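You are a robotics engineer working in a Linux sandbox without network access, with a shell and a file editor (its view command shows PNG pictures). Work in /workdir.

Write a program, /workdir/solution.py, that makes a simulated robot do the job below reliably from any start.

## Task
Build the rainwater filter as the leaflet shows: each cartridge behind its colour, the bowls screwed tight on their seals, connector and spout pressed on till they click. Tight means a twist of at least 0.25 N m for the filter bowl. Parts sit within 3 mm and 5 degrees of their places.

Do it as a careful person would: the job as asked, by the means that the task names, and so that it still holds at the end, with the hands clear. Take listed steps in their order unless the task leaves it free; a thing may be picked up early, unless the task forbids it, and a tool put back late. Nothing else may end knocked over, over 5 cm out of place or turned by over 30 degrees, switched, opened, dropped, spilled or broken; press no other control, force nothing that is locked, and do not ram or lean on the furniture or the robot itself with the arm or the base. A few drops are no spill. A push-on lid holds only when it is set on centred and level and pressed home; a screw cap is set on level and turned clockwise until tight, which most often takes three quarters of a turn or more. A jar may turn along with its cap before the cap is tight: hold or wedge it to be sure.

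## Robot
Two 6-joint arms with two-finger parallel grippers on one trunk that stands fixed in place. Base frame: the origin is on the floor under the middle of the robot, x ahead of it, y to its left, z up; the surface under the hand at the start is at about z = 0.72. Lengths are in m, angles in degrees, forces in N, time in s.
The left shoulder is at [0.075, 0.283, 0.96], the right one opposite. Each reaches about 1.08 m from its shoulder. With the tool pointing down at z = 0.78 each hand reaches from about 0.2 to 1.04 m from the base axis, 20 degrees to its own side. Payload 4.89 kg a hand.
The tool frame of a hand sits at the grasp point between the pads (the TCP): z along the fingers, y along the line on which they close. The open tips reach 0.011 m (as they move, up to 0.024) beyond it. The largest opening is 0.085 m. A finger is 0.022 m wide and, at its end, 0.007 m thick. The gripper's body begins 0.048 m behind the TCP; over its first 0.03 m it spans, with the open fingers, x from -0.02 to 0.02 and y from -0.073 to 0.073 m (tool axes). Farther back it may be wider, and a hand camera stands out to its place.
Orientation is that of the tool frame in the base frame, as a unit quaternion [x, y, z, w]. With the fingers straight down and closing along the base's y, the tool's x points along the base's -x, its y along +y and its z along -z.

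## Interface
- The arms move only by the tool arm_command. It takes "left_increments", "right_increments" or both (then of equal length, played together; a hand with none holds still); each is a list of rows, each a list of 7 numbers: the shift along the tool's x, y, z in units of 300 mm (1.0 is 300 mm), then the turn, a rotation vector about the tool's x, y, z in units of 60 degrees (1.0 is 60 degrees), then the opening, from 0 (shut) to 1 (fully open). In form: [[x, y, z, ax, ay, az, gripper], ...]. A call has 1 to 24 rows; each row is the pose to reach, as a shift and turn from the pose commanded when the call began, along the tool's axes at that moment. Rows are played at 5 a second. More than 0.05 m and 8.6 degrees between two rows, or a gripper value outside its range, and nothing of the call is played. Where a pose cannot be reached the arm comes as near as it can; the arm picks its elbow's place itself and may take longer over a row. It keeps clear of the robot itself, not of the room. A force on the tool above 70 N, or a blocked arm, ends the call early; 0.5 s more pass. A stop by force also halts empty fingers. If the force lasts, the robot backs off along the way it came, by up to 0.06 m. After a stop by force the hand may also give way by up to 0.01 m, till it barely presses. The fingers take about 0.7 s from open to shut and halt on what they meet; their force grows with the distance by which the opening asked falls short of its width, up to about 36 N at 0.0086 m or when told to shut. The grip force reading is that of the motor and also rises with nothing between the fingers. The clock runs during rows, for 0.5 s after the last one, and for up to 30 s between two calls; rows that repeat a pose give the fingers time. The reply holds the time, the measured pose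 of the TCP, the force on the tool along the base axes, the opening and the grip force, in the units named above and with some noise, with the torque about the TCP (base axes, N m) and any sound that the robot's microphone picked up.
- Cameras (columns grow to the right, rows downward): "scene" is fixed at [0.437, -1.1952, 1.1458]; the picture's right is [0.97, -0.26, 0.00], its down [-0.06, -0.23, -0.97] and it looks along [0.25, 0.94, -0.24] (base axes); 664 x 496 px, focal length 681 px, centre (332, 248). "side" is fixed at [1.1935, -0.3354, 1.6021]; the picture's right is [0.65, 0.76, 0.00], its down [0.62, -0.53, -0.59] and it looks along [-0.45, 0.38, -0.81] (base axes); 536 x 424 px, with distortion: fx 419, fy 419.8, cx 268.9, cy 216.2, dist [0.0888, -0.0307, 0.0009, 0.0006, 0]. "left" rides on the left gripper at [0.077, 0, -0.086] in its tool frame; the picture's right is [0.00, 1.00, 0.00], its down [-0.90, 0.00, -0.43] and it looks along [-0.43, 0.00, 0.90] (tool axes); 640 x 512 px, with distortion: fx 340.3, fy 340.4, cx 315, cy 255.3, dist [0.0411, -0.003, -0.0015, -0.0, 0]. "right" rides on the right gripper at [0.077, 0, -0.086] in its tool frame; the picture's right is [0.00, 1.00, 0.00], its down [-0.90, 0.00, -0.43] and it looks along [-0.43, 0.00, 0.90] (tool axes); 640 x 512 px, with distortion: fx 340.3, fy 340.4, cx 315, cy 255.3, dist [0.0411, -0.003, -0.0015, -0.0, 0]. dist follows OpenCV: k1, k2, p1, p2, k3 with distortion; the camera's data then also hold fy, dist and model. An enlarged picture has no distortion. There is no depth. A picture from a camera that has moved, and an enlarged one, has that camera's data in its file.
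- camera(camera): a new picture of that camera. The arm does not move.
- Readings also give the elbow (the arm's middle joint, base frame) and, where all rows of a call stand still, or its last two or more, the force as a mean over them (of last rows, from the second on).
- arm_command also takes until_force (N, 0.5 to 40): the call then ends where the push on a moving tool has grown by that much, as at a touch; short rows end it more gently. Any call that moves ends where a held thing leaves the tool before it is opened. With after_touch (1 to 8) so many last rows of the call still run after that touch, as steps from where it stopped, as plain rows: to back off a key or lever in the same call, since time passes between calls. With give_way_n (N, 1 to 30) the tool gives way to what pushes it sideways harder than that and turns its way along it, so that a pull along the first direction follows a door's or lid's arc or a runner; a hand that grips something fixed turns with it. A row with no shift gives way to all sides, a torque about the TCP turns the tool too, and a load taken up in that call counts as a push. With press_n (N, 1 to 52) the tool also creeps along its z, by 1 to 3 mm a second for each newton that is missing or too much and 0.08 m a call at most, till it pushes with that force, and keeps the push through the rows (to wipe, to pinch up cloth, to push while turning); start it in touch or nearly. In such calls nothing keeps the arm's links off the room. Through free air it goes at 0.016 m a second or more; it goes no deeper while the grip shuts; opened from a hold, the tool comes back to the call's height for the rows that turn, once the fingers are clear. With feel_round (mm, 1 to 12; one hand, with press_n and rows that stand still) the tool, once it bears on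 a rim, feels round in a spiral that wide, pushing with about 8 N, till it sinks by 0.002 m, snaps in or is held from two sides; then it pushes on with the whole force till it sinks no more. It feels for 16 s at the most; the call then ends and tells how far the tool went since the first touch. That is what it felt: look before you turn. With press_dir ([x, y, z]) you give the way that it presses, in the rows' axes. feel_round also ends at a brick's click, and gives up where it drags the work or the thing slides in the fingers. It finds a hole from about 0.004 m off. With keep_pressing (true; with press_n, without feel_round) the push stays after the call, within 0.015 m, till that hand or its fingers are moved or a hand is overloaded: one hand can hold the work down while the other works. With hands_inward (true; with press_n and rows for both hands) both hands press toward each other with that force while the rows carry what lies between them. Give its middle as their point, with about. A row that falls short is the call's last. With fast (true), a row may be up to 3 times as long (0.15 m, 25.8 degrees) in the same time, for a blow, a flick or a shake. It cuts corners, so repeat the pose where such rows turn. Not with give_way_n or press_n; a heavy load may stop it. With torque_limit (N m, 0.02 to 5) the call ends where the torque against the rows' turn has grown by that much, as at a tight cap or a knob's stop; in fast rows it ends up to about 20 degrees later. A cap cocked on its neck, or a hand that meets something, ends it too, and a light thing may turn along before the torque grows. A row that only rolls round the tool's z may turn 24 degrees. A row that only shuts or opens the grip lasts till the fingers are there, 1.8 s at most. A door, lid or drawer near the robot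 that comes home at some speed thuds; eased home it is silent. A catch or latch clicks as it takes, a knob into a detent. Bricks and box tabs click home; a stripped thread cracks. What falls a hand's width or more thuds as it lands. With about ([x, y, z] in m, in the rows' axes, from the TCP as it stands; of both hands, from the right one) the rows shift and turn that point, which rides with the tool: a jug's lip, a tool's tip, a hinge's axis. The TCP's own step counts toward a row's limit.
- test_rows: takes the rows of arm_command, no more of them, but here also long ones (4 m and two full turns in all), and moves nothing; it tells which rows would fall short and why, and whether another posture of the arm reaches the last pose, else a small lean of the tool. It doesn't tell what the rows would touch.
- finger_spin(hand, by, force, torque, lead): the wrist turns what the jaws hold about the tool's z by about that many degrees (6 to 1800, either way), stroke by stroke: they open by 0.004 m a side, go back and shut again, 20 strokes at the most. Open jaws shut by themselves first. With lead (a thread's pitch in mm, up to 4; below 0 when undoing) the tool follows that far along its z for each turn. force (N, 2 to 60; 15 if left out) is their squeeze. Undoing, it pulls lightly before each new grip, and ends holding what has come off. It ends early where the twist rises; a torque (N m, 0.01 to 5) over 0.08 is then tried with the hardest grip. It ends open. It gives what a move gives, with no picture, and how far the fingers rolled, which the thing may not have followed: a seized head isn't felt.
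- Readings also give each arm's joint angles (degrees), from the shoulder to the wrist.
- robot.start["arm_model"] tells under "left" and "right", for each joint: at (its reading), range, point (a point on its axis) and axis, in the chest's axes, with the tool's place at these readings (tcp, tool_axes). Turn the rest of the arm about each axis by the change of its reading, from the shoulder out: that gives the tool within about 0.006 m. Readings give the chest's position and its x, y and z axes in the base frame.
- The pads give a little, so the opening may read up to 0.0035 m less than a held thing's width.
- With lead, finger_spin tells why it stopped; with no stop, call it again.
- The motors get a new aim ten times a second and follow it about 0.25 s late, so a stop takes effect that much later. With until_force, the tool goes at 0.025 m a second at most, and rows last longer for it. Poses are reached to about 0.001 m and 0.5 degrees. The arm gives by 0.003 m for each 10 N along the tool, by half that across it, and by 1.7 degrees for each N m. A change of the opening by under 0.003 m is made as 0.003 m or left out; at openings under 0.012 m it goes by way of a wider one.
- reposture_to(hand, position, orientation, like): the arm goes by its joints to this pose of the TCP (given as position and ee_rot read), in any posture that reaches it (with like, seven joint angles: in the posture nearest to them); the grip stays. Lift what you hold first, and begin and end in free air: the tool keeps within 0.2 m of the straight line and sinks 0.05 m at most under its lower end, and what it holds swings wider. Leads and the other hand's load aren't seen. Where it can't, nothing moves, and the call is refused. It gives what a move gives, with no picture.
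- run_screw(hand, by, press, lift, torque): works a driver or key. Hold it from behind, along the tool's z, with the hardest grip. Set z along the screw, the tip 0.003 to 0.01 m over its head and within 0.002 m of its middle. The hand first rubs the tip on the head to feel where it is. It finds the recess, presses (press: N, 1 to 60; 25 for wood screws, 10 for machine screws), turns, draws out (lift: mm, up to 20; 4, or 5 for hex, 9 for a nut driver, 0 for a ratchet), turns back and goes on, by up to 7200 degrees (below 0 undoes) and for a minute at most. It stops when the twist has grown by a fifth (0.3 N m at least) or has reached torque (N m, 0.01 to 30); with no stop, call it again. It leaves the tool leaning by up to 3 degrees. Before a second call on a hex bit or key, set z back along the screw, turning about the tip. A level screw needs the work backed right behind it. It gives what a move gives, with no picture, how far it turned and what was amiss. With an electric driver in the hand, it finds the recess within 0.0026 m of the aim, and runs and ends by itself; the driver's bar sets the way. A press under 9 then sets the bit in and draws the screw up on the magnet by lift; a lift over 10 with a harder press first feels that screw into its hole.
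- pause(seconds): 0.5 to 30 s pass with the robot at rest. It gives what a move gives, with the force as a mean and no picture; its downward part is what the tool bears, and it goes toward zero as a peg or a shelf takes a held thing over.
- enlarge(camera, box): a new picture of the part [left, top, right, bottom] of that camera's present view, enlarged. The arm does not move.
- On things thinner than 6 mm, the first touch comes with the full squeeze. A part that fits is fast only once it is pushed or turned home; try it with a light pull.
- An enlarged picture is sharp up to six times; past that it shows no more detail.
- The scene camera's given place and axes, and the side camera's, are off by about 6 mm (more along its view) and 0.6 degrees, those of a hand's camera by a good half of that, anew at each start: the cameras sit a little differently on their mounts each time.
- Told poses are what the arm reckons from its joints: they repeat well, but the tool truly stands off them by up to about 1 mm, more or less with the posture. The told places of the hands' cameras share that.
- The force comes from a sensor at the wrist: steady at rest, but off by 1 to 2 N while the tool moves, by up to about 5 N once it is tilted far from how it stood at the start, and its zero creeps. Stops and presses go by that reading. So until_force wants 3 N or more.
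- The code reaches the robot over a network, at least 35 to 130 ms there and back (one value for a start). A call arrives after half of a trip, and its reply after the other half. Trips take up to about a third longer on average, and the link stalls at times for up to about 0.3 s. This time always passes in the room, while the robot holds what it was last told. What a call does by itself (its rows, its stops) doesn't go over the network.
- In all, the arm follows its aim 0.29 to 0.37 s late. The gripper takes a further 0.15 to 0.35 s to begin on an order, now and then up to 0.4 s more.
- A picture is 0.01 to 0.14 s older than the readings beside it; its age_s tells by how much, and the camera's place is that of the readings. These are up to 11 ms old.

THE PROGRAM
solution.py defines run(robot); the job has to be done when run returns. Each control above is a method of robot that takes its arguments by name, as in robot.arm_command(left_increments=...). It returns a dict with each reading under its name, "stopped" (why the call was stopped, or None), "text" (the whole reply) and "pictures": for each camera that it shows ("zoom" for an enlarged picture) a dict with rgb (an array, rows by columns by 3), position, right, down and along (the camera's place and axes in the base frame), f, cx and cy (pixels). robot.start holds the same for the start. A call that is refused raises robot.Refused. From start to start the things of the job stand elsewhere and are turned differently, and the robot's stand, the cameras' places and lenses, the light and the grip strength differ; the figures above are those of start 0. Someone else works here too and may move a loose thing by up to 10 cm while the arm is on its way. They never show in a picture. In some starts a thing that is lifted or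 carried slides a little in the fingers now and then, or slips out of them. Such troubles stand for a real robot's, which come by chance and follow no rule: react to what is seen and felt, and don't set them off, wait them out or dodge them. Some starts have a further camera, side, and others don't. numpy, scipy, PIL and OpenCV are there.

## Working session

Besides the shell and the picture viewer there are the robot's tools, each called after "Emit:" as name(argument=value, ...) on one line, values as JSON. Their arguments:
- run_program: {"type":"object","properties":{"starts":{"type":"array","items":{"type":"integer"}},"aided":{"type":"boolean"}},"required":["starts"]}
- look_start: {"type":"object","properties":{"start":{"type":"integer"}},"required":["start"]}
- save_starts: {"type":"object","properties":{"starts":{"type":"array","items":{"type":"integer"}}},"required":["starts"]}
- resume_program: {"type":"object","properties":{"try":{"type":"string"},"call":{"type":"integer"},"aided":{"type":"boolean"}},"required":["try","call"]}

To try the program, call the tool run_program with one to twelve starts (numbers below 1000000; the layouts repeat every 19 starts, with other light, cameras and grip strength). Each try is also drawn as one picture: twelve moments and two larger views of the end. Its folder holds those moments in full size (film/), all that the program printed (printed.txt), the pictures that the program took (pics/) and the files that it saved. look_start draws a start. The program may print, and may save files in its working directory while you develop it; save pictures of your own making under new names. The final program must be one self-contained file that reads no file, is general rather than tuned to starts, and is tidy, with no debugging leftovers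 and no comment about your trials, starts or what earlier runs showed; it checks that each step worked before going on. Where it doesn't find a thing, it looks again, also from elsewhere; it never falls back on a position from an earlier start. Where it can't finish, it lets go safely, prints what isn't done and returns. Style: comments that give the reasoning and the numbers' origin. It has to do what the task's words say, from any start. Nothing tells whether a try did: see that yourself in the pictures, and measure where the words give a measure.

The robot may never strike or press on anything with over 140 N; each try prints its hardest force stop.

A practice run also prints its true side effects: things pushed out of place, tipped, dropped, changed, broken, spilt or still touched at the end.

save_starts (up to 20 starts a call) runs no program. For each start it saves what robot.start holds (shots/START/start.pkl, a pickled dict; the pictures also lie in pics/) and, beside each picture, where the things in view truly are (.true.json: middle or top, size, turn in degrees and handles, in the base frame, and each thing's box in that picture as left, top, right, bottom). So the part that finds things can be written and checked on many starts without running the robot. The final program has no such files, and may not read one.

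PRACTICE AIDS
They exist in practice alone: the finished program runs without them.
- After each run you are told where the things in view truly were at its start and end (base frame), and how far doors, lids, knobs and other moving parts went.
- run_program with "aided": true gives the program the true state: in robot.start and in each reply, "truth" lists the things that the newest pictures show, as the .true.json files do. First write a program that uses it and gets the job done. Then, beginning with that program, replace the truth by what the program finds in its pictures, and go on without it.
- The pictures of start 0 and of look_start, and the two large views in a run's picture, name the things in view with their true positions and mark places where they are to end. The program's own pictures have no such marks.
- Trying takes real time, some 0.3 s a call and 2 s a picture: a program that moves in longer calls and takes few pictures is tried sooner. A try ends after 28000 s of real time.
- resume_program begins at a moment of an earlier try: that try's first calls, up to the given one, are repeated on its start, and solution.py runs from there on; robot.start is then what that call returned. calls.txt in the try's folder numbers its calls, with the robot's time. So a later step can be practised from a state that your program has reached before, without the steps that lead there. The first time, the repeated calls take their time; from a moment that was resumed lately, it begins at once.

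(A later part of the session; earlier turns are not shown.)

```bash
cd /workdir/src; cat g_hand.py h_plan.py
```

```text
# ---------------------------------------------------------------------------------------------
# One arm with its gripper and camera
# ---------------------------------------------------------------------------------------------

def paced(path, step, degrees=7.5):
    """Rows along a dense path, within the limits of 50 mm and 8.6 degrees a row, with a gentle start and end."""
    distances, angles = gap(path[:-1], path[1:])
    progress = np.r_[0, np.cumsum(np.maximum(distances / step, angles / degrees))]
    count = max(1, int(np.ceil(progress[-1])))
    shares = np.r_[np.arange(count) + 0.5, count] / count if count > 2 else np.arange(1, count + 1) / count
    return path[np.r_[np.searchsorted(progress, shares[:-1] * progress[-1]), -1].astype(int)]


def straight(A, B):
    return blend(A, B, np.linspace(0, 1, 300))


class Hand:
    """Rows are relative to the commanded pose, which no reply tells: aim keeps track of it."""

    def __init__(self, robot, side):
        self.robot, self.side, self.reply = robot, side, robot.start
        self.arm = Linkage(robot.start["arm_model"][side], np.array(robot.start["chest position"]))
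        self.aim, self.opening = self.measured, self.width
        self.mount = inverse(self.measured) @ View(robot.start["pictures"][side]).T
        self.fix, self.tint = np.eye(4), None
        self.load, self.hold = None, None  # the thing in the fingers, and its pose in the tool's frame

    def reading(self, name):
        return np.array(self.reply[f"{self.side}_{name}"])

    @property
    def measured(self):
        return pose(self.reading("position"), Rotation.from_quat(self.reading("ee_rot")).as_matrix())

    @property
    def width(self):
        return float(self.reading("width"))

    def play(self, poses, opening=None, **options):
        """Plays poses as rows. Tells whether a touch or a twist, as asked for in the options, ended them."""
        self.opening = self.opening if opening is None else opening
        for chunk in np.array_split(poses, -(-len(poses) // 24)):
            steps = inverse(self.aim) @ chunk
            turns = Rotation.from_matrix(steps[:, :3, :3]).as_rotvec(degrees=True)
            for before, vector in zip(turns, turns[1:]):
                if before @ vector < -90 ** 2:  # past half a turn the vector must grow on, not flip
                    vector -= 360 * unit(vector)
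            rows = np.c_[steps[:, :3, 3] / 0.3, turns / 60, np.full(len(chunk), min(self.opening / 0.085, 1))]
            try:
                self.reply = self.robot.arm_command(**{f"{self.side}_increments": rows.tolist()}, **options)
            except self.robot.Refused as refusal:
                raise Trouble(f"a move was refused: {refusal}")
            stopped = self.reply["stopped"] or ""
            distance, angle = gap(chunk[-1], self.measured)
            astray = (distance > 0.015 or angle > 5) and "press_n" not in options  # more than the arm's lag explains
            self.aim = self.measured if stopped or astray or "press_n" in options else chunk[-1]
            if self.load:
                self.load.T = self.measured @ self.hold
                if self.width < 2.5 * MM or "left the tool" in stopped:
                    self.load.sure, self.load = False, None
                    raise Trouble("it slipped out of the fingers")
            if "asked" in stopped:
                return True
            if stopped or astray:
                raise Trouble(stopped or "the arm fell short")
        return False

    def settle(self, rows, opening=None):
        """Plays rows that end in free air and waits for the arm. Its small standing error then drops out of later moves."""
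        self.play(np.r_[rows, rows[[-1, -1]]], opening)
        self.aim = self.measured

    def line(self, T, opening=None, step=0.025):
        self.settle(paced(straight(self.aim, T), step), opening)

    def feel(self, T, force=4):
        """Goes straight to a pose, slowly. Tells whether it touched something first."""
        rows = paced(straight(self.aim, T), 4 * MM, 2)
        return self.play(np.r_[rows, rows[[-1]]], until_force=force)

    def grip(self, opening):
        self.play(self.aim[None], opening)
        self.play(self.aim[None])  # the fingers begin up to 0.75 s late

    def snap(self, centre=None, radius=None):
        """A picture, or an enlarged one of a ball in view."""
        tool = self.measured
        if centre is None:
            picture = self.robot.camera(camera=self.side)["pictures"][self.side]
        else:
            lens = View(self.robot.start["pictures"][self.side])
            lens.T = tool @ self.mount
            half = lens.size / lens.size[1] * lens.focal * radius / np.linalg.norm(centre - lens.eye)
            corners = np.clip(np.clip(lens.project(centre), half, lens.size - half) + [-half, half], 0, lens.size)
            picture = self.robot.enlarge(camera=self.side, box=corners.astype(int).ravel().tolist())["pictures"]["zoom"]
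        view = View(picture, gripper_shape(self.width).at(tool))
        # The picture's axes are told more finely than the tool's, but its place has an error of its own:
        # so the camera is hung on the tool's position, which is what the fingers go by.
        view.T[:3, 3] = tool[:3, 3] + view.T[:3, :3] @ self.mount[:3, :3].T @ self.mount[:3, 3]
        view.T, view.side = view.T @ self.fix, self.side
        if self.tint is not None:
            view.balance(self.tint)
        return view


# ---------------------------------------------------------------------------------------------
# Keeping clear
# ---------------------------------------------------------------------------------------------

AMPLE = 0.02  # clearances are not measured beyond this


class Body:
    """Points on something that moves, each with the margin that it needs, grouped in cells for a quick first check."""

    def __init__(self, points, margins):
        cells, index = np.unique(np.round(points / 0.025), axis=0, return_inverse=True)
        self.points, self.margins, self.centres, self.index = points, margins, cells * 0.025, index.ravel()

    def clearance(self, T, scene, bare=False):
        close = scene.distances(carry(T, self.centres)) < 0.03 + AMPLE  # half a cell's diagonal and the largest margin
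        near = close.any(0)[self.index]
        distances = scene[close.any(1)].distances(carry(T, self.points[near])) - (0 if bare else self.margins[near])
        return distances.min(initial=AMPLE)


@functools.cache
def hand_body(millimetres):
    """The gripper at an opening, with its camera. The fingertips may come to 0.5 mm of things, its back to 8 mm."""
    shape = join(gripper_shape(millimetres * MM), box([30, 104], [-20, 20], [-122, -97], "hand"), box([68, 104], [-20, 20], [-97, -76], "hand"))
    fine, coarse = shape.skin(4 * MM), shape.skin(9 * MM)
    points = np.r_[fine[fine[:, 2] > -0.015], coarse[coarse[:, 2] <= -0.015]]
    return Body(points, np.interp((tip_reach(millimetres * MM) - points[:, 2]) / MM, [0, 20, 70, 120], [0.5, 1.5, 4, 8]) * MM)


@functools.cache
def part_body(kind):
    points = SHAPES[kind].skin(6 * MM)
    return Body(points, np.full(len(points), MM))


class Room:
    """What one hand has to keep clear of. A railing, 0.3 m higher than the table, runs about 0.2 m beyond the things
    on the left. So below that height the arm keeps within 0.1 m of the ground that it knows, except to the right."""

    def __init__(self, hand, scene, ground):
        right = unit(np.cross(ground.mean(0), EZ))
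        self.hand, self.scene, self.fence = hand, scene, ConvexHull(np.r_[ground, ground + 0.4 * right][:, :2]).equations

    def clearance(self, poses, opening, load=None):
        """For each pose how far the arm, the hand and a load (its kind and hold) stay from things, beyond their margins."""
        arm, body = self.hand.arm, hand_body(round(opening / MM))
        poses = np.reshape(poses, (-1, 4, 4))
        places = arm.joints(arm.angles(poses))[0]
        # Balls of 70 mm cover the forearm and the wrist's housings.
        balls = np.concatenate([places[:, 2:], places[:, 1:2] + np.array([[0.4], [0.6], [0.8]]) * (places[:, 2:3] - places[:, 1:2]),
                                backed(poses, 0.18)[:, None, :3, 3]], axis=1)
        result = self.scene.distances(balls.reshape(-1, 3)).min(0).reshape(len(poses), -1).min(1) - 0.07
        points = np.concatenate([balls, carry(poses, body.centres)], axis=1)
        inside = 0.1 - (points[..., :2] @ self.fence[:, :2].T + self.fence[:, 2]).max(-1)
        result = np.minimum(result, np.maximum(inside, points[..., 2] - TABLE - 0.33).min(1))
        for i, T in enumerate(poses):
            result[i] = min(result[i], body.clearance(T, self.scene), part_body(load[0]).clearance(T @ load[1], self.scene) if load else AMPLE)
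        return result

    def raised(self, T, height):
        """The pose at no less than this height, moved toward or away from the shoulder as far as reach demands."""
        outward = unit((T[:3, 3] - self.hand.arm.foot) * [1, 1, 0])
        shifts = np.array(sorted(np.arange(-0.2, 0.1, 0.01), key=abs))[:, None] * outward + max(0, height - T[2, 3]) * EZ
        poses = shifted(T, shifts)
        return poses[np.argmax(self.hand.arm.slack(poses) > 2)] if height > T[2, 3] else T

    def route(self, goal, opening, load=None):
        """The lowest clear way, as legs: up, across by the joints (which keeps within their ranges) and down."""
        arm, start = self.hand.arm, self.hand.aim

        def across(A, B):
            a, b = arm.angles(A), arm.angles(B)
            path = arm.joints(a + np.linspace(0, 1, 900)[:, None] * (b - a))[1]
            return np.r_[A[None], path[1:-1], B[None]]

        ends = self.clearance([start, goal], opening, load) - MM
        for detour, height in itertools.product((False, True), np.arange(TABLE, TABLE + 0.5, 0.04)):
            A, B = self.raised(start, height), self.raised(goal, height)
            stops = [A, self.raised(ready_pose(arm), height), B] if detour else [A, B]
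            legs = [straight(start, A), *map(across, stops, stops[1:]), straight(B, goal)]
            legs = [leg for leg in legs if max(gap(leg[0], leg[-1]) / np.array([MM / 5, 0.1])) > 1] or legs[:1]
            samples = np.concatenate([paced(leg, 0.015, 5) for leg in legs])
            # The arm cuts corners, so it needs room; near its ends the way may be as tight as they are.
            needed = np.minimum(0.75 * AMPLE, np.min([min(end, 0) + 0.12 * gap(T, samples)[0] for end, T in zip(ends, (start, goal))], axis=0))
            order = np.argsort(np.arange(len(samples)) % 7, kind="stable")  # a way that is blocked then fails early
            if arm.slack(samples).min() > min(0, arm.slack(start)) - 2 and all(
                    self.clearance(samples[i], opening, load)[0] >= needed[i] for i in order):
                return legs
        raise Trouble("there is no clear way")


def ready_pose(arm):
    """Drawn in and high up before its own shoulder, an arm is out of the other's way."""
    return pose(arm.foot + [0.36, 0.03 * np.sign(arm.foot[1]), 0.19], pointing(0, 10))


# ---------------------------------------------------------------------------------------------
# Ways to take hold of a part
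# ---------------------------------------------------------------------------------------------

Grip = namedtuple("Grip", "T width opening cost")  # the tool's pose in the part's frame; costs are on a scale of degrees
ROUND = np.arange(0, 360, 15)


def grips_at(place, width, opening, azimuths, leans, bites, cost=0):
    """Grips on a round piece that runs along the place's z. A bite is how far (mm) the tips reach past the place."""
    return [Grip(backed(place @ pose(rotation=pointing(azimuth, lean)), tip_reach(width * MM) - bite * MM),
                 width * MM, opening * MM, cost + 1.5 * (bites[0] - bite))
            for azimuth, lean, bite in itertools.product(azimuths, leans, bites)]


@functools.cache
def grips(kind):
    at = lambda height: pose([0, 0, height * MM])
    slight, steep = (0, 8, -8, 16, -16, 24, -24, 32, -32), (45, -45, -60, -75, -90)
    if kind == "seal":
        # By its wall, so that it stays round; flat pads on the curved wall stand 7 mm apart, 26.5 mm from its middle.
        return [grip for azimuth in ROUND for grip in
                grips_at(turn(EZ, azimuth) @ pose([0, 26.5 * MM, 2.5 * MM]), 7, 15, (0, 180), slight[:5], (4, 1.6))]
    if kind == "bowl":
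        return grips_at(at(107), 58, 72, ROUND, slight, (9,)) + grips_at(at(90), 56, 72, ROUND, steep, (9,), 10)
    if kind == "connector":
        # By the barb, with the tips just over the nut: that shoulder then takes the push, which friction would not.
        return grips_at(at(48), 12, 28, ROUND, slight, (6, 4, 2)) + grips_at(at(31), 25, 40, ROUND, steep, (7,), 30)
    if kind == "spout":
        # From above with the arch between the fingers, or from the side as it lies. The arch hides the socket from a
        # camera on its side. Grips on the arch only serve to pull it out of a tight spot.
        sides = [side + off for side in (90, 270) for off in (0, -12, 12, -24, 24)]
        arch = SHAPES["spout"].frames[-7:]
        return ([grip for height in (72, 78, 84) for azimuth in (0, 180) for grip in
                 grips_at(at(height), 9, 24, [azimuth], slight, (9,), azimuth / 12)]
                + [grip for height in (42, 47, 53, 62, 72, 82, 92) for grip in
                   grips_at(at(height), 9, 22, sides, (35, 45, 55, -45, -60, -75, -90), (7, 4, 1.5), height / 10)]
                + [grip for place in arch for grip in grips_at(place, 9, 22, ROUND, (90, -90), (5, 3.5), 20)])
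    return grips_at(at(86), 39, 56, ROUND, slight, (13,)) + grips_at(at(75), 39, 56, ROUND, steep, (11,), 10)


@functools.cache
def sound(kind, index, pressed):
    """Whether the shut hand meets the part with its pads alone; for a push, also whether it catches on the
    part within 12 mm of sliding, as the pads hold 16 to 22 N only."""
    grip = grips(kind)[index]
    body = hand_body(round(grip.width / MM) + 2)
    return body.clearance(grip.T, SHAPES[kind], bare=True) > -0.3 * MM and (
        not pressed or body.clearance(shifted(grip.T, -0.012 * EZ), SHAPES[kind], bare=True) < -0.5 * MM)
```

```bash
cd /workdir/src; cat i_bench.py
```

```text
# ---------------------------------------------------------------------------------------------
# What is known of the table, and how it is kept up to date
# ---------------------------------------------------------------------------------------------

# Large and plain things come first, since what has been found explains away its share of the pictures.
INVENTORY = ("base", "leaflet", "seal", "seal", "seal", "rest", "bowl", "bowl", "bowl",
             "blue cartridge", "black cartridge", "white cartridge", "connector", "stand", "spout")
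AIDS = ("leaflet", "rest", "stand")  # these only matter as obstacles
LEVELS = {"seal": (0, 13, 29.5), "spout": (12,)}  # mm at which a thing may sit level: on the rest, the base, the stand
FOUND, GONE = 0.34, 0.22  # a thing rates 0.4 to 0.8 where it is, and a false match under 0.3


class Thing:
    def __init__(self, kind):
        self.kind, self.T = kind, None
        self.sure = False  # whether it is still where it was last seen
        self.seat = None  # its pose on the base, once it sits there
        self.views = []  # the last close pictures of it where it now is
        self.turned = 0  # how far a bowl has been screwed on

    @property
    def shape(self):
        return SHAPES[self.kind].at(self.T)

    @property
    def middle(self):
        return carry(self.T, part_body(self.kind).points).mean(0)


def stances(kind):
    """The ways in which a thing can rest, each with the headings to try: first those as it was set down,
    then those of a part that has fallen. The spout lies flat, or propped up at either end."""
    at = lambda height, R=np.eye(3): pose([0, 0, TABLE + height * MM], R)
    if kind == "spout":
        return [[(at(height, spin(EX, side * slope)), np.arange(0, 360, 8))
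                 for side in (-1, 1) for height, slope in ((12, 93), (27, 100), (10, 76))]]
    headings = {"base": np.arange(0, 180, 4), "rest": np.arange(0, 180, 4), "leaflet": np.arange(0, 360, 5)}.get(kind, [0])
    level = [(at(height), headings) for height in LEVELS.get(kind, (0,))]
    if kind in ("base", "seal", *AIDS):
        return [level]
    return [level, [(at(SHAPES[kind].halves[0, 0] / MM, spin(EX, 90)), np.arange(0, 360, 12))]]


def best_views(kind, T, others, views):
    """The four pictures that show most of a thing from closest by."""
    points = carry(T, part_body(kind).points[:60])
    return sorted(views, key=lambda view: -showing(others, view, points).mean() ** 2 / np.linalg.norm(points.mean(0) - view.eye))[:4]


def refine(kind, T, others, views, tolerance):
    """The fitted pose and its rating. A thing is taken to sit level, unless a free pose fits clearly better."""
    shape, results = SHAPES[kind], []
    middle = pose(carry(T, part_body(kind).points).mean(0))
    level = min((TABLE + height * MM for height in LEVELS.get(kind, (0,))), key=lambda z: abs(z - T[2, 3]))
    if tilt_of(T) < 15 and abs(level - T[2, 3]) < 6 * MM:
        flat = pose([*T[:2, 3], level], spin(EZ, heading(T[:3, 0])))
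        swivel = 5 * (kind in ("base", "spout", "rest", "leaflet"))
        # The base's height is left a little free, since the arm's own height is only good to 1 mm.
        found, quality, _ = fit(shape, flat, twists(flat, (10, 10, 0.7 * (kind == "base")), (0, 0, swivel)), others, views, tolerance)
        results.append((quality + 0.07, quality, found))
    if not results or kind == "seal":
        found, quality, _ = fit(shape, T, twists(middle, (10, 10, 6), (10, 10, 10 * (kind == "spout" or tilt_of(T) > 45))),
                                others, views, tolerance)
        results.append((quality, quality, found))
    _, quality, T = max(results, key=lambda result: result[0])
    return T, quality * np.sqrt(agreement(shape.at(T), others, views)[0])


class Bench:
    """The two hands and all things on the table."""

    def __init__(self, robot):
        self.hands = [Hand(robot, side) for side in HANDS]
        self.hand = None  # the one at work; the other waits in its ready pose
        self.things = [Thing(kind) for kind in INVENTORY]
        self.base = self.things[0]
        self.starts = np.array([hand.aim[:3, 3] for hand in self.hands])
        self.ground = np.zeros((0, 3))  # the corners of the area in which things have been seen: there the table is sure to be

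    def scene(self, *without):
        return join(SHAPES["seal"][:0], *(thing.shape for thing in self.things if thing.sure and thing not in without))

    def room(self, hand, *without):
        feet = np.array([each.arm.foot for each in self.hands])
        x, y, z = feet[0] / MM
        # The table, the robot's cross-beam 160 mm under its shoulders, the shoulders and the other arm.
        solids = [box([-2000, 2000], [-2000, 2000], [600, TABLE / MM], "wood"),
                  box([x - 120, x + 120], [-y - 140, y + 140], [z - 220, z - 160], "hand"),
                  *(rod(foot / MM - 160 * EZ, foot / MM + 70 * EZ, 150, "hand") for foot in feet)]
        for other in self.hands:
            if other is not hand:
                waiting = other.aim if self.hand in (None, hand) else ready_pose(other.arm)
                joints = np.r_[other.arm.joints(other.arm.angles(waiting))[0], [waiting[:3, 3]]] / MM
                solids += [rod(a, b, 170, "hand") for a, b in zip(joints, joints[1:])]
        return Room(hand, join(self.scene(hand.load, *without), *solids), np.r_[self.ground, self.starts, feet])

    # Getting about

    def travel(self, hand, goal, opening=None):
        if self.hand not in (None, hand):
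            self.park()
        self.hand = hand
        opening = hand.opening if opening is None else opening
        room, load = self.room(hand), hand.load and (hand.load.kind, hand.hold)
        width = hand.width if hand.load else opening
        if opening != hand.opening and room.clearance(hand.aim, width)[0] < AMPLE / 2:  # the fingers need room to move
            self.travel(hand, room.raised(hand.aim, hand.aim[2, 3] + 0.08))
        legs = room.route(goal, width, load)
        hand.settle(np.concatenate([paced(leg, 0.03 if load else 0.04) for leg in legs]), opening)

    def park(self):
        self.travel(self.hand, ready_pose(self.hand.arm))

    def look(self, centre, distance, toward=None, lean=0):
        """A picture of a place from a distance, by the hand that gets nearest to the wanted bearing and lean."""
        choices = []
        for hand in self.hands:
            bearing = heading(centre - hand.arm.foot) if toward is None else toward
            options = grid(bearing + ROUND, (-20, -10, 0, 10, 20, 30, 40), (1, 1.3))
            axes = pointing(options[:, 0], options[:, 1])
            poses = pose(centre - (axes @ (hand.mount[:3, 3] + distance * options[:, 2:] * hand.mount[:3, 2])[..., None])[..., 0], axes)
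            costs = abs(wrap(options[:, 0] - bearing)) + abs(options[:, 1] - lean) + 40 * options[:, 2] + 30 * (hand is not self.hand)
            room = self.room(hand)
            choices += [(cost, room, T) for cost, T, slack in zip(costs, poses, hand.arm.slack(poses)) if slack > 3 and hand.tint is not None]
        for _, room, T in sorted(choices, key=lambda choice: choice[0]):
            if room.clearance(T, 0.085)[0] > 0.9 * AMPLE:
                self.travel(room.hand, T, 0.085)
                return room.hand.snap()
        raise Trouble("no hand can look there")

    # Finding things

    def survey(self):
        """Each hand calibrates its camera over the spot where it started; those pictures also show the table."""
        views = []
        self.hand = self.hands[1]
        for hand, spot in zip(self.hands, 0.8 * self.starts + 0.2 * self.starts[::-1]):
            own = []
            # Rolls and leans of the tool make a fault in the camera's mount show as a shift of the grain.
            for roll, lean, height in ((-85, 0, 0.3), (0, 0, 0.3), (85, 0, 0.3), (30, 25, 0.3), (-30, -15, 0.38), (0, 15, 0.46)):
                low = pose([*spot[:2], TABLE], pointing(heading(spot) + roll, lean))
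                self.travel(hand, self.room(hand).raised(low, TABLE + height), 0.085)
                own.append(hand.snap())
            fix, tint, matches = calibrate(own, spot + 0.08 * unit(spot * [1, 1, 0]))
            if matches < 100:
                print(f"the {hand.side} camera could not be calibrated, so that hand rests")
                continue
            hand.fix, hand.tint = fix, tint
            for view in own:
                view.balance(tint)
            views += own
        middle = self.starts.mean(0) * [1, 1, 0]
        middle += 0.15 * unit(middle) + TABLE * EZ
        across = np.cross(EZ, unit(middle * [1, 1, 0]))
        for offset in (None, -0.25, 0.25, 0, -0.4, 0.4):
            if offset is not None:
                views.append(self.look(middle + offset * across, 0.5))
            for thing in self.things[:-1]:
                if not thing.sure:
                    self.find(thing, views, middle, 0.7)
            if all(thing.sure for thing in self.things[:-1]):
                break
        # Chrome is hard to make out from afar: the spout is sought from close by, beginning at its stand.
        stand, spout = self.things[-2:]
        spout.T = pose(stand.middle if stand.sure else middle)

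    def guesses(self, thing, views, centre, radius, fallen):
        """Lists of poses worth fitting, one for each way of resting. The spout may also stand on its stand, facing any way."""
        shape, others, stand = SHAPES[thing.kind], self.scene(thing), self.things[-2]
        if thing.kind == "spout" and stand.sure:
            upright = stand.T @ pose([0, 0, 0.012]) @ turn(EZ, np.arange(0, 360, 8))
            best = best_views("spout", upright[0], others, views)
            yield sorted(upright, key=lambda T: -resemblance(shape[-8:].at(T), others, best, 3 * MM))[:2]
        for ways in stances(thing.kind)[:1 + fallen]:
            yield [T for _, T in candidates(shape, ways, others, views, centre, radius)[:40]]

    def find(self, thing, views, centre, radius, fallen=False):
        """Seeks a thing in pictures, among the things that are known."""
        kind, others = thing.kind, self.scene(thing)
        twins = [other.T for other in self.things if other.sure and other is not thing and other.kind == kind]

        def vacant(T, share):
            inside = others.distances(carry(T, part_body(kind).points[:200])).min(0, initial=1) < -2 * MM
            return inside.mean() < share and all(gap(T, twin)[0] > 0.02 for twin in twins)

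        for guesses in self.guesses(thing, views, centre, radius, fallen):
            results = []
            for T in [T for T in guesses if vacant(T, 0.3)][:8 if kind == "spout" else 3]:
                best = best_views(kind, T, others, views)
                T, rating = refine(kind, T, others, best, 0.012)
                if rating > FOUND and vacant(T, 0.1) and agreement(SHAPES[kind].at(T), others, best)[1] > 40:
                    results.append((rating, T, best))
            if results:
                _, T, best = max(results, key=lambda result: result[0])
                self.update(thing, T)
                thing.sure, thing.views = True, best[:2]
                ground = np.r_[self.ground, carry(T, part_body(kind).points)]
                self.ground = ground[ConvexHull(ground[:, :2]).vertices]
                return True
        return False

    def seek(self, thing):
        """Looks for a thing round where it was last, from more and more sides, then farther off."""
        middle = np.r_[self.ground, self.starts].mean(0)
        centre = (middle if thing.T is None else thing.T[:3, 3]) * [1, 1, 0] + TABLE * EZ
        bearing, views = heading(centre), []
        for turned, distance, share in ((-45, 0.3, 0), (45, 0.3, 0), (0, 0.4, 0), (90, 0.3, 0), (-90, 0.3, 0), (0, 0.55, 0.5), (0, 0.6, 1)):
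            place = centre + share * (middle - centre) * [1, 1, 0]
            views.append(self.look(place, distance, bearing + turned))
            if len(views) > 1 and self.find(thing, views, place, distance - 0.1, fallen=len(views) > 2):
                return
        raise Trouble(f"the {thing.kind} is not to be seen")

    def catch_up(self):
        """Finds again whatever is no longer where it was."""
        for thing in self.things:
            if not thing.sure and thing.T is not None:
                try:
                    self.seek(thing)
                except Trouble:
                    thing.T = None  # if it is needed, it will be sought all over the table

    # Measuring things

    def update(self, thing, T):
        thing.T = T
        for part in self.things:
            if part.seat is not None and thing is self.base:
                part.T = T @ part.seat

    def measure(self, thing, view):
        """Brings a thing's pose up to date, together with its last pictures if it has not moved since."""
        others = self.scene(thing)
        T, rating = refine(thing.kind, thing.T, others, [view], 6 * MM)
        if rating < GONE:
            thing.sure = False
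            raise Trouble(f"the {thing.kind} is not where it was")
        still = gap(T, thing.T)[0] < 4 * MM
        thing.views = [old for old in thing.views[:2] if still and old.side == view.side]
        thing.views.insert(0, view)
        self.update(thing, refine(thing.kind, T, others, thing.views, 2 * MM)[0] if len(thing.views) > 1 else T)

    def review(self, view, *without):
        """Someone else may move things: those in plain view are checked."""
        for thing in self.things:
            if thing.sure and thing.seat is None and thing not in without:
                others, points = self.scene(thing), carry(thing.T, part_body(thing.kind).points[:200])
                if showing(others, view, points).mean() > 0.8 and refine(thing.kind, thing.T, others, [view], 5 * MM)[1] < GONE:
                    thing.sure = False
        if any(not thing.sure and thing.T is not None for thing in self.things):
            raise Trouble("something has been moved")

    def read_labels(self):
        """The colours before the necks, from the inlet on. Seen from the labels' side the inlet is on the left."""
        base, colours = self.base, {"white": "white", "blue": "navy", "black": "black"}
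        patch = grid(np.linspace(-28, 28, 15), [-50], np.linspace(9, 22, 5)) * MM
        ends = [base.T, base.T @ turn(EZ, 180)]
        ends.sort(key=lambda T: -T[:3, 1] @ T[:3, 3])  # the side toward the robot first
        for T in ends * 2:
            view = self.look(carry(T, patch).mean(0), 0.3, heading(T[:3, 1]), 20)
            before = base.T
            self.measure(base, view)
            T = base.T @ inverse(before) @ T
            points = [carry(T, patch + x * MM * EX) for x in NECKS]
            seen = [sample(view.colours, view.project(p))[showing(self.scene(), view, p)] for p in points]
            shares = [{name: likeness(c, [list(PAINTS).index(paint)]).sum() / (len(c) + 5) for name, paint in colours.items()} for c in seen]
            order = max(itertools.permutations(colours), key=lambda order: sum(share[name] for share, name in zip(shares, order)))
            if all(share[name] > 0.3 for share, name in zip(shares, order) if name != "white"):
                self.update(base, T)
                return order
        raise Trouble("the labels on the base can't be read")
```

```bash
cd /workdir/src; cat j_job.py; cat z_dev.py
```

```text
# ---------------------------------------------------------------------------------------------
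# The job
# ---------------------------------------------------------------------------------------------

# A goal is a pose on the base or on the table, and the way of getting there. All heights are over that pose:
# where the part is let go, and where it comes clear of the neck, peg, cartridge or stub that it goes onto.
Goal = namedtuple("Goal", "T on_base way release entry")
Plan = namedtuple("Plan", "cost part goal hand grip spin")
HOVER, NEAR, RETREAT = 0.1, 0.045, 0.07  # how far back the hand looks twice before it grips, and after it lets go
PITCH, THREAD = 3 * MM, 1080  # a bowl sinks 3 mm a turn and meets its seal after three turns
TIGHT = 0.42  # N m: well over the 0.25 that are asked, given a reading that is good to 0.05


def seat(x, z, way, release, entry):
    return Goal(pose([x * MM, 0, z * MM]), True, way, release * MM, entry * MM)


def on_table(T):
    return Goal(T, False, "set", 0, 0.02)


def strain(arm, poses):
    """What poses (..., k) that follow each other cost: a leaning tool, a rolled wrist and joints near their limits."""
    slack = arm.slack(poses).min(-1)
    cost = 180 - tilt_of(poses[..., 0, :, :]) + abs(arm.angles(poses[..., 0, :, :])[..., 5]) / 15 + 2 * np.maximum(10 - slack, 0)
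    return np.where(slack > 0, cost, np.inf)


class Job(Bench):
    def __init__(self, robot):
        super().__init__(robot)
        self.shunned = []  # tool poses at which something went wrong, so that a new attempt is a different one

    def where(self, goal):
        return self.base.T @ goal.T if goal.on_base else goal.T

    # Planning

    def plan(self, part, start, goal, bound=np.inf):
        """The best hand and grip to bring a part from a pose to a goal, if there is one that costs less than the bound."""
        table = grips(part.kind)
        G = np.array([grip.T for grip in table])
        spins = turn(EZ, [0] if part.kind == "spout" else ROUND)
        picks, places = start @ G, (self.where(goal) @ spins)[:, None] @ G
        low, high = goal.release, goal.entry + 0.02
        sinking = -8 * MM * (goal.way == "press")  # the fingers may slide that far under the push
        picks = np.stack([picks, backed(picks, NEAR / 2), backed(picks, NEAR), backed(picks, HOVER), shifted(picks, 0.04 * EZ)], -3)
        places = np.stack([shifted(places, height * EZ) for height in (low + sinking, (low + high) / 2, high)]
                          + [backed(shifted(places, low * EZ), RETREAT)], -3)
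        best = None
        for hand in sorted((hand for hand in self.hands if hand.tint is not None), key=lambda hand: hand is not self.hand):
            whole, room = self.room(hand), self.room(hand, part)
            whole.scene = join(room.scene, SHAPES[part.kind].at(start))
            costs = strain(hand.arm, picks) + 1.5 * strain(hand.arm, places) + [grip.cost for grip in table] + 15 * (hand is not self.hand)
            for T in self.shunned:
                for poses in (picks[..., 0, :, :], places[..., 0, :, :]):
                    distance, angle = gap(T, poses)
                    costs = costs + 25 * ((distance < 0.03) & (angle < 25))
            known = {}

            def extra(poses, grip, load, target):
                """The cost of passing close to things, or of not seeing the target."""
                key = (np.round(poses[0], 4) + 0).tobytes(), grip.opening
                if key not in known:
                    around, opening = (room, grip.width + 2 * MM) if load else (whole, grip.opening)
                    clear = around.clearance(poses[0], opening)[0]
                    if clear > 0:
                        clear = min(clear, around.clearance(poses[1:4], opening).min() + MM,
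                                    room.clearance(poses[0], grip.width)[0], room.clearance(poses[2], grip.width, load)[0] + MM)
                    eye = (poses[2] @ hand.mount)[:3, 3]
                    hidden = room.scene.cast(eye, unit(target - eye)[None])[0][0] < np.linalg.norm(target - eye) - 0.025
                    known[key] = 3 * max(0, 6 - clear / MM) + 10 * hidden if clear > 0 else np.inf
                return known[key]

            for flat in np.argsort(costs, axis=None):
                s, g = divmod(flat, len(table))
                cost, grip = costs[s, g], table[g]
                if cost >= bound:
                    break
                if sound(part.kind, g, goal.way == "press"):
                    cost += extra(picks[g], grip, None, picks[g, 0, :3, 3])
                    if cost < bound:
                        cost += extra(places[s, g], grip, (part.kind, inverse(grip.T)), self.where(goal)[:3, 3])
                    if cost < bound:
                        bound, best = cost, Plan(cost, part, goal, hand, grip, spins[s])
        return best

    def clearings(self, part, stance, headings):
        """Free places on the table for a part, those nearest to it first."""
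        ground, others = self.ground, self.scene(part)
        edges = ConvexHull(ground[:, :2]).equations
        spots = grid(*(np.arange(low, high, 0.04) for low, high in zip(ground.min(0)[:2], ground.max(0)[:2])), [0])
        poses = (pose(spots)[:, None] @ turn(EZ, headings) @ stance).reshape(-1, 4, 4)
        points, free = part_body(part.kind).centres, []
        for T in sorted(poses, key=lambda T: np.linalg.norm(T[:3, 3] - part.T[:3, 3])):
            placed = carry(T, points)
            apart = all(gap(T, other)[0] > 0.1 or gap(T, other)[1] > 20 for other in free)
            if apart and (placed[:, :2] @ edges[:, :2].T + edges[:, 2]).max() < 0 and others.distances(placed).min() > 0.025:
                free.append(T)
                yield on_table(T)

    def waysides(self, part):
        """Where a part can be put in order to take a better hold of it, or to have it out of the way."""
        if part.kind != "spout":
            yield from itertools.islice(self.clearings(part, pose(TABLE * EZ), [0]), 12)
        elif tilt_of(part.T) > 45:
            # It lies as it would by itself, on its socket and its arch, and keeps the same side up.
            lying = pose((TABLE + 0.0125) * EZ, spin(EX, np.sign(part.T[2, 1]) * 93.5))
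            yield from itertools.islice(self.clearings(part, lying, ROUND[::2]), 36)

    def choose(self, kind, goal):
        """The next move toward a goal: straight there if that can be done, else by way of another place."""
        parts = [thing for thing in self.things if thing.kind == kind and thing.seat is None]
        if not any(part.sure for part in parts):
            self.seek(parts[0])
        parts = [part for part in parts if part.sure]
        best = None
        for part in parts:
            if not self.lying_on(part):
                best = self.plan(part, part.T, goal, best.cost if best else np.inf) or best
        if best:
            return best
        for part in parts:
            for burden in self.lying_on(part):
                for stop in self.waysides(burden):
                    if best := self.plan(burden, burden.T, stop):
                        return best
            # The spout can also stand on its outlet, not yet pressed, while the hand changes its grip.
            turned = [goal._replace(T=goal.T @ turn(EZ, side * angle), way="slide") for angle in range(0, 121, 20)
                      for side in (1, -1) if kind == "spout" and tilt_of(part.T) > 45]
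            stops = turned + list(self.waysides(part))
            for stop in stops:
                if self.plan(part, shifted(self.where(stop), stop.release * EZ), goal) and (best := self.plan(part, part.T, stop)):
                    return best
            for stop in stops[len(turned):]:
                if best := self.plan(part, part.T, stop):
                    return best
        raise Trouble("no hand can bring it there")

    def lying_on(self, part):
        """The loose parts that would be lifted along with this one."""
        points = carry(part.T, part_body(part.kind).points)
        above = np.concatenate([points + height * EZ for height in (0.006, 0.012, 0.018)])
        return [thing for thing in self.things[1:] if thing.sure and thing.seat is None and thing is not part and thing.kind not in AIDS
                and thing.shape.distances(above).min() < min(-MM, thing.shape.distances(points - 0.006 * EZ).min())]

    # Taking and bringing

    def take(self, plan):
        """The part is measured twice on the way in, and must still be there before the fingers shut."""
        part, hand, grip, planned = plan.part, plan.hand, plan.grip, plan.part.T
        self.travel(hand, backed(part.T @ grip.T, HOVER), grip.opening)
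        view = hand.snap()
        self.measure(part, view)
        self.review(view, part)
        hand.line(backed(part.T @ grip.T, NEAR))
        self.measure(part, hand.snap())
        distance, angle = gap(planned, part.T)
        if distance > 8 * MM or angle > 10 or self.room(hand).clearance(part.T @ grip.T, grip.opening)[0] < -1.5 * MM:
            raise Trouble("it lies otherwise than was thought")
        hand.line(backed(part.T @ grip.T, NEAR - 5 * MM))
        if hand.feel(part.T @ grip.T) and gap(hand.measured, part.T @ grip.T)[0] > 2.5 * MM:
            self.shunned.append(part.T @ grip.T)
            raise Trouble("the fingers touched something on the way in")
        view = hand.snap()
        share, points = agreement(part.shape, self.scene(part), [view])
        if points > 20 and share < 0.3:
            part.sure = False
            raise Trouble(f"the {part.kind} is not between the fingers")
        hand.grip(0)
        if not -4 * MM < hand.width - grip.width < 3 * MM or hand.width < 3 * MM:
            self.shunned.append(part.T @ grip.T)
            hand.grip(grip.opening)
            part.sure = False
            raise Trouble("the fingers did not close on it")
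        # The shutting fingers have centred the part between them.
        off = (inverse(hand.measured) @ part.T @ grip.T)[1, 3]
        hand.load, hand.hold = part, pose([0, -off, 0]) @ inverse(hand.measured) @ part.T
        part.views = []
        hand.line(shifted(hand.aim, 0.04 * EZ), step=0.015)

    def measure_hold(self, hand, view):
        """A part may have slid along the pads or swung between them; across them it can't move."""
        part = hand.load
        pads = backed(hand.measured, -0.015)
        shape, others = SHAPES[part.kind], self.scene(part)
        freedom = twists(pads, (2, 0.3, 2), (0.3, 1.5, 0.3))
        if part.kind == "spout":
            freedom = np.r_[freedom, twists(part.T, (0, 0, 0), (0, 0, 3))]
        T, quality, weight = fit(shape, part.T, freedom, others, [view], 5 * MM)
        if weight > 15 and quality > GONE:
            part.T, hand.hold = T, inverse(hand.measured) @ T

    def bring(self, plan, attempts=3):
        part, goal, hand = plan.part, plan.goal, plan.hand
        target = lambda height: shifted(self.where(goal) @ plan.spin @ inverse(hand.hold), height * EZ)
        for attempt in range(attempts):
            self.travel(hand, target(goal.entry + 0.02))
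            view = hand.snap()
            if goal.on_base:
                self.measure(self.base, view)
            self.measure_hold(hand, view if part.kind not in ("connector", "spout") else hand.snap(part.T[:3, 3] + 0.03 * EZ, 0.05))
            hand.line(target(goal.entry + 0.008))
            if self.lower(hand, goal, target):
                break
            hand.line(target(goal.entry + 0.02), step=0.01)
        else:
            self.shunned.append(target(0))
            raise Trouble("it does not go on")
        hand.load = None
        hand.grip(plan.grip.width + 5.2 * MM)  # no wider than needed: inside a seal the finger has the peg at its back
        hand.line(backed(hand.aim, RETREAT), step=0.015)
        self.check_seat(part, goal, plan.spin, hand.snap())

    def lower(self, hand, goal, target):
        """Tells whether the part went down to where it is let go."""
        left = lambda: hand.measured[2, 3] - target(0)[2, 3]
        if goal.way in ("press", "slide"):
            return self.slide_on(hand, goal, target, left) and (goal.way == "slide" or self.press_home(hand, left))
        # A seal is let go just over the neck, where the inner finger leaves room, and drops round it.
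        hand.feel(target(goal.release - 4 * MM * (goal.way != "drop")))
        return left() < goal.release + 4 * MM

    def press(self, hand, force, rows, **options):
        down = (hand.aim[:3, :3].T @ -EZ).tolist()
        hand.play(hand.aim[None].repeat(rows, 0), press_n=force, press_dir=down, **options)

    def slide_on(self, hand, goal, target, left):
        """A socket finds its stub from 1 mm off. If it stops on the rim it is lifted and tried nearby, first along
        the camera's line of sight, where the measurement is least sure."""
        ahead = unit((hand.aim @ hand.mount)[:3, 2] * [1, 1, 0])
        for forward, aside in ((0, 0), (1, 0), (-1, 0), (0, 1), (0, -1), (2, 0), (-2, 0), (1, 1), (-1, -1), (1, -1), (-1, 1)):
            shift = 1.2 * MM * (forward * ahead + aside * np.cross(EZ, ahead))
            hand.line(shifted(target(goal.entry + 4 * MM), shift), step=0.005)
            hand.feel(shifted(target(goal.release - 2 * MM), shift))
            if left() > goal.release + 4 * MM:
                self.press(hand, 7, 8)
            if left() < goal.release + 4 * MM:
                return True
            hand.line(shifted(hand.aim, (goal.entry + 4 * MM - left()) * EZ), step=0.005)
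        return False

    def press_home(self, hand, left):
        """Push fits take up to 24 N. The click tells that one is home; if none is heard, a light pull must."""
        for force in (28, 34, 40):
            self.press(hand, force, 14)
            if any(sound in self.heard(hand) for sound in ("snap", "click")):
                return True
        return hand.feel(shifted(hand.aim, 6 * MM * EZ), 5)

    @staticmethod
    def heard(hand):
        return " ".join(line for line in hand.reply["text"].splitlines() if "heard" in line)

    def check_seat(self, part, goal, spin, view):
        """Measures a part that has been let go, and counts it as mounted if it is within the task's 3 mm and 5 degrees."""
        rests = goal.release if goal.way in ("screw", "slide") else 0
        expected = shifted(self.where(goal) @ spin, rests * EZ)
        part.T = expected
        if not goal.on_base:
            return self.measure(part, view)
        freedom = twists(pose(part.middle), (2, 2, 2), (4, 4, 4 * (part.kind == "spout")))
        T, quality, _ = fit(SHAPES[part.kind], expected, freedom, self.scene(part), [view], 5 * MM)
        distance, angle = gap(T, expected)
        if goal.way == "slide":
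            return
        if quality < GONE or distance > 3 * MM or angle > 5:
            part.sure = False
            raise Trouble("it does not sit in its place")
        part.seat = inverse(self.base.T) @ expected

    # Screwing

    def plan_strokes(self, bowl):
        """The hand and grip that can turn a bowl farthest at a time, where such a stroke begins, and its angle."""
        angles, options = np.arange(0, -720, -6), []
        for hand, lean in itertools.product((hand for hand in self.hands if hand.tint is not None), (0, 8, -8, 16, -16, 24, -24)):
            grip = grips_at(pose([0, 0, 0.107]), 58, 68, [0], [lean], [9])[0]
            poses = bowl.T @ turn(EZ, angles[:60]) @ grip.T
            free = np.minimum(hand.arm.slack(poses), hand.arm.slack(backed(poses, NEAR))) > 1
            lowest = shifted(poses[free], -PITCH * (THREAD - bowl.turned) / 360 * EZ)
            if free.any():
                free[free] = self.room(hand, bowl).clearance(lowest, grip.opening) > 0
            run = 0
            for i, is_free in enumerate(np.r_[free, free]):
                run = min(run + 1, 56) * is_free
                sweep = 6 * (run - 1)
                options.append((sweep / (1 + abs(lean) / 10) * (1 if hand is self.hand else 0.6), hand, grip, angles[i] + sweep, sweep))
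        _, hand, grip, first, sweep = max(options, key=lambda option: option[0])
        if sweep < 30:
            raise Trouble("no hand has room to turn it")
        return hand, grip, first, sweep

    def screw(self, bowl):
        hand, grip, first, sweep = self.plan_strokes(bowl)
        start = lambda: bowl.T @ turn(EZ, first) @ grip.T
        quick = 23 if tilt_of(grip.T) > 179 else 7.5  # only a pure roll may take 24 degrees a row

        def stroke(angle, pace, pitch=PITCH, **options):
            """Turns the hand clockwise about the bowl's axis, sinking with the thread."""
            angles = np.linspace(0, angle, int(np.ceil(abs(angle) / pace)) + 1)[1:]
            before = hand.aim @ inverse(grip.T)
            poses = before @ pose(-pitch / 360 * angles[:, None] * EZ, spin(EZ, -angles)) @ grip.T
            stopped = hand.play(np.r_[poses, poses[[-1]]], **options)
            done = angle + wrap(-heading((inverse(before) @ hand.measured @ inverse(grip.T))[:3, 0]) - angle)
            done -= 360 * (done > angle + 10)
            if pitch:
                bowl.turned += done
                bowl.seat = shifted(bowl.seat, -pitch * done / 360 * EZ)
                self.update(self.base, self.base.T)
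            return stopped, done

        def regrip(back):
            """Gives the torque's reading with the fingers open."""
            hand.grip(grip.opening)
            if back:
                stroke(-back, quick, 0)
            hand.line(start())
            zero = hand.reading("torque")[2]
            hand.grip(0)
            if abs(hand.width - grip.width) > 4 * MM:
                raise Trouble("the fingers did not close on it")
            return zero

        self.travel(hand, backed(start(), NEAR), grip.opening)
        self.measure(self.base, hand.snap())
        if hand.feel(start()):
            raise Trouble("the fingers touched something on the way in")
        used, snug = 0, False
        regrip(0)
        while not snug:
            if bowl.turned > THREAD + 540:
                raise Trouble("its thread does not bite")
            if used > sweep - 15:
                regrip(used)
                used = 0
            # A stop takes 0.3 s and the twist rises by 0.07 N m a degree, so the last quarter turn is made slowly.
            free = THREAD - 90 - bowl.turned
            angle, pace = (min(sweep - used, free), quick) if free > 10 else (min(sweep - used, 66), 3)
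            snug, done = stroke(angle, pace, torque_limit=0.15 if pace == 3 else 0.25)
            used += done
        zero = regrip(used)
        for _ in range(min(20, sweep // 2)):
            stroke(1.5, 1)
            if hand.reading("torque")[2] - zero > TIGHT:
                break
        else:
            raise Trouble("the twist does not rise")
        hand.grip(grip.opening)
        hand.line(backed(hand.aim, NEAR))
        if bowl.turned < THREAD - 180:
            raise Trouble("it jammed before it reached its seal")

    # The steps

    def recover(self, plan):
        """Leaves the hand empty and clear of things; a part still held goes back to where it came from."""
        hand = self.hand
        if hand.load:
            self.bring(plan._replace(goal=on_table(self.origin), spin=np.eye(4)), 1)
        if hand.aim[2, 3] < TABLE + 0.25:
            if hand.opening < hand.width + 3 * MM and hand.width > 3 * MM:
                hand.grip(hand.width + 0.01)
            back = backed(hand.aim, 0.04)
            hand.line(back if hand.arm.slack(back) > 0 else self.room(hand).raised(hand.aim, hand.aim[2, 3] + 0.04), step=0.015)

    def mount(self, kind, goal):
        part = plan = None
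        for _ in range(9):
            try:
                if part is None:
                    self.catch_up()
                    plan = self.choose(kind, goal)
                    self.origin = plan.part.T
                    self.take(plan)
                    self.bring(plan)
                    part = plan.part if plan.goal is goal else None
                if part:
                    if goal.way == "screw":
                        self.screw(part)
                    return
            except Trouble as trouble:
                print(f"{kind}: {trouble}")
                try:
                    self.recover(plan)
                except Trouble as second:
                    print(f"{kind}: {second}")
        raise Trouble(f"the {kind} could not be fitted")

    def steps(self, colours):
        """The leaflet's steps. Within each the far necks come first, so that no hand leans over what it has just built."""
        necks = sorted(zip(NECKS, colours), key=lambda neck: -np.linalg.norm(carry(self.base.T, neck[0] * MM * EX[None])))
        return ([(f"the seal at the {colour} label", "seal", seat(x, 29.5, "drop", 21, 40)) for x, colour in necks]
                + [(f"the {colour} cartridge", f"{colour} cartridge", seat(x, 48, "set", 0, 20)) for x, colour in necks]
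                + [(f"the bowl at the {colour} label", "bowl", seat(x, 35, "screw", 9, 113)) for x, colour in necks]
                + [("the hose connector", "connector", seat(-PORT, 35, "press", 4, 18)), ("the spout", "spout", seat(PORT, 35, "press", 4, 18))])


def run(robot):
    job = Job(robot)
    undone = ["the whole filter"]
    try:
        job.survey()
        if not job.base.sure:
            job.seek(job.base)
        steps = job.steps(job.read_labels())
        undone = [name for name, _, _ in steps]
        for name, kind, goal in steps:
            job.mount(kind, goal)
            undone.remove(name)
    except Trouble as trouble:
        print(f"giving up: {trouble}")
    try:
        job.park()
    except Trouble as trouble:
        print(f"the hand stays where it is: {trouble}")
    print("not done: " + ", ".join(undone) if undone else "the filter is built")
import time,pickle,traceback,json,os,copy,resource
np.set_printoptions(suppress=True,linewidth=170,precision=1)
class _D: n=0; clock=0; log=None; truth=None; cpu=0; job=None; depth=0; rec=[]
def _L(*a):
    _D.log.write('%4d %5.0f '%(_D.n,_D.clock)+' '.join(str(x) for x in a)+'\n'); _D.log.flush()
def _P(T): return 'None' if T is None else '(%.1f %.1f %.1f|h%.1f t%.1f)'%(*(T[:3,3]*1e3),heading(T[:3,0]),tilt_of(T))
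_print=print
def print(*a): _print(*a); _L('PRINT',*a)
class _Robot:
    def __init__(s,r): s.r=r; s.start=r.start; s.Refused=r.Refused
    def __getattr__(s,name):
        f=getattr(s.r,name)
        def g(**kw):
            cpu=time.process_time()-_D.cpu
            try: rep=f(**kw)
            except s.Refused as e: _D.n+=1; _L('REFUSED',e); raise
            _D.cpu=time.process_time(); _D.n+=1; _D.clock=rep.get('clock',_D.clock)
            pickle.dump((_D.n,name,kw,{k:({c:{a:b for a,b in p.items() if a!='rgb'} for c,p in v.items()} if k=='pictures' else v) for k,v in rep.items()}),_D.calls); _D.calls.flush()
            if rep.get('truth') is not None: _D.truth=rep['truth']
            if name=='arm_command':
                side=[k for k in kw if 'increments' in k][0].split('_')[0]; rows=kw[side+'_increments']
                extra=[l for l in rep['text'].split('\n') if not l.startswith(('left','right','chest','clock')) and l.strip()]
                T=pose(rep[side+'_position'],Rotation.from_quat(rep[side+'_ee_rot']).as_matrix())
                _L('   .',side[0],len(rows),{k:v for k,v in kw.items() if 'incr' not in k and k!='press_dir'} or '',_P(T),'w%.1f'%(rep[side+'_width']*1e3),'F',np.array(rep[side+'_ft_force']),'Tz%.2f'%rep[side+'_torque'][2],'cpu%.1f'%cpu if cpu>0.5 else '',' | '.join(extra)[:260].replace('the force on the tool changed by as much as was asked','TOUCH').replace('; the commanded pose is now the measured one',''))
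            else: _L('   .',name,kw.get('camera'),'cpu%.1f'%cpu if cpu>0.5 else '')
            return rep
        return g
_NAMES={'filter base':'base','bowl seal':'seal','filter bowl':'bowl','hose connector':'connector','swivel spout':'spout','seal rest':'rest','spout stand':'stand','filter leaflet':'leaflet'}
def _err(kind,T,truth=None):
    truth=truth or _D.truth
    if not truth or T is None: return ''
    P=carry(T,SHAPES[kind].skin(0.004)) if kind not in _err.c else carry(T,_err.c[kind])
    if kind not in _err.c: _err.c[kind]=SHAPES[kind].skin(0.004)
    Q=_err.c[kind]; c=carry(T,((Q.min(0)+Q.max(0))/2)[None])[0]
    if kind=='connector': c=carry(T,np.array([[0,0,0.0285]]))[0]
    ts=[t for t in truth if _NAMES.get(t['name'],t['name'])==kind]
    if not ts: return 'err ?'
    t=min(ts,key=lambda t:np.linalg.norm(c-t['centre']))
    return 'err %s yaw %.1f tilt %.1f'%((c-t['centre'])*1e3,wrap(heading(T[:3,0])-t['yaw']) if kind in('base','spout','rest') else 0,t['tilt'])
_err.c={}
def _wrap(cls,name,before=None,after=None):
    f=getattr(cls,name)
    def g(self,*a,**k):
        if before: before(self,*a,**k)
        r=f(self,*a,**k)
        if after: after(self,r,*a,**k)
        return r
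    setattr(cls,name,g)
def _snapped(h,v,*a): v.n=_D.n; v.truth=_D.truth
_wrap(Hand,'snap',after=_snapped)
def _sh(s): return (s.frames,s.halves,s.forms,s.paints)
_fit=fit
def fit(shape,T,freedom,others,views,tolerance):
    r=_fit(shape,T,freedom,others,views,tolerance); kind=[k for k in SHAPES if SHAPES[k] is shape][0]
    pickle.dump(dict(n=_D.n,kind=kind,T0=T,freedom=freedom,others=_sh(others),tol=tolerance,r=r,truth=getattr(views[0],'truth',None),
        views=[(v.n,v.side,v.T,v.focal,v.centre,v.dist,_sh(v.screen),_D.job.hands[HANDS.index(v.side)].tint) for v in views]),_D.fits); _D.fits.flush()
    _D.lastfit=r
    return r
_refine=refine
def refine(kind,T,others,views,tol):
    r=_refine(kind,T,others,views,tol); _L('      refine',kind,[v.n for v in views],'rating %.2f'%r[1],'moved',(r[0][:3,3]-T[:3,3])*1e3,_P(r[0]),_err(kind,r[0],views[0].truth)); return r
_wrap(Bench,'find',after=lambda s,r,t,*a,**k:_L('  find',t.kind,r,_P(t.T),_err(t.kind,t.T) if r else ''))
_wrap(Bench,'seek',before=lambda s,t:_L('  seek',t.kind))
_wrap(Bench,'read_labels',after=lambda s,r:_L('labels',r,_P(s.base.T),_err('base',s.base.T)))
_wrap(Job,'measure_hold',before=lambda s,h,v:setattr(_D,'h',h.load.T),after=lambda s,r,h,v:_L('  hold',h.load.kind,'q%.2f w%.0f'%_D.lastfit[1:],'moved',(h.load.T[:3,3]-_D.h[:3,3])*1e3,_P(h.load.T),_err(h.load.kind,h.load.T)))
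_wrap(Job,'check_seat',after=lambda s,r,p,*a:_L('  seated',p.kind,'q%.2f w%.0f'%_D.lastfit[1:],'off',(_D.lastfit[0][:3,3]-p.T[:3,3])*1e3,'tilt %.1f'%tilt_of(_D.lastfit[0]),_P(p.T),_err(p.kind,p.T)))
_wrap(Job,'choose',after=lambda s,p,k,g:_L('PLAN',p.part.kind,_P(p.part.T),p.hand.side,'cost %.0f'%p.cost,'grip',_P(p.grip.T),'way',p.goal.way,'final' if p.goal is g else _P(s.where(p.goal))))
_wrap(Job,'plan_strokes',after=lambda s,r,b:_L('STROKES',r[0].side,'lean %.0f'%(180-tilt_of(r[1].T)),r[2:]))
def _save(job,name):
    j=copy.copy(job); j.hands=[copy.copy(h) for h in job.hands]; j.things=[copy.copy(t) for t in job.things]
    for h in j.hands: h.robot=None; h.reply={k:v for k,v in h.reply.items() if k!='pictures'}; h.load=None
    for t in j.things: t.views=[]
    d=dict(job.__dict__); d.update(hands=[h.__dict__|{'arm':None} for h in j.hands],things=[t.__dict__ for t in j.things],base=None,hand=job.hands.index(job.hand),n=_D.n)
    pickle.dump({k:v for k,v in d.items() if k not in('plan_','robot')},open(name,'wb'))
def _load(robot,name):
    d=pickle.load(open(name,'rb')); now=robot.start; robot.start=pickle.load(open(os.path.dirname(name)+'/start.pkl','rb')); job=Job(robot)
    for h,x in zip(job.hands,d.pop('hands')): h.__dict__.update({k:v for k,v in x.items() if k not in('robot','arm')})
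    for t,x in zip(job.things,d.pop('things')): t.__dict__.update(x)
    job.hand=job.hands[d.pop('hand')]; d.pop('base'); _D.n=d.pop('n'); job.__dict__.update(d)
    if not len(job.ground): job.ground=np.concatenate([carry(t.T,part_body(t.kind).centres) for t in job.things if t.sure])
    return job
def _step(job,kind,goal):
    _L('==== STEP',kind,'x',goal.T[0,3],'mem',resource.getrusage(0).ru_maxrss//1024); _save(job,'state_%d.pkl'%_D.n)
_wrap(Job,'mount',before=_step)
_wrap(Job,'__init__',after=lambda s,r,*a:setattr(_D,'job',s))
_wrap(Job,'steps',before=lambda s,c:setattr(s,'colours',c))
_run=run
def run(robot):
    _D.log=open('log.txt','w'); _D.fits=open('fits.pkl','wb'); _D.calls=open('calls.pkl','wb'); _D.cpu=time.process_time(); robot=_Robot(robot); t=time.time()
    try:
        if DEV_MODE[0]=='resume':
            job=_load(robot,DEV_MODE[1]); pickle.dump(robot.start,open('start.pkl','wb'))
            steps=job.steps(job.colours)
            for name,kind,goal in steps[int(DEV_MODE[2]):int(DEV_MODE[3])]: job.mount(kind,goal)
            job.park()
        else:
            pickle.dump(robot.start,open('start.pkl','wb'))
            if DEV_MODE[0]=='survey':
                job=Job(robot); job.survey(); job.steps(job.read_labels()); job.catch_up(); _save(job,'state_%d.pkl'%_D.n)
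                for x in job.things: _L('THING',x.kind,x.sure,_P(x.T),_err(x.kind,x.T,robot.start.get('truth')))
            else: _run(robot)
    except Exception: _L(traceback.format_exc()); _print(traceback.format_exc()[-600:])
    _L('END real %.0f cpu %.0f'%(time.time()-t,time.process_time()))
```

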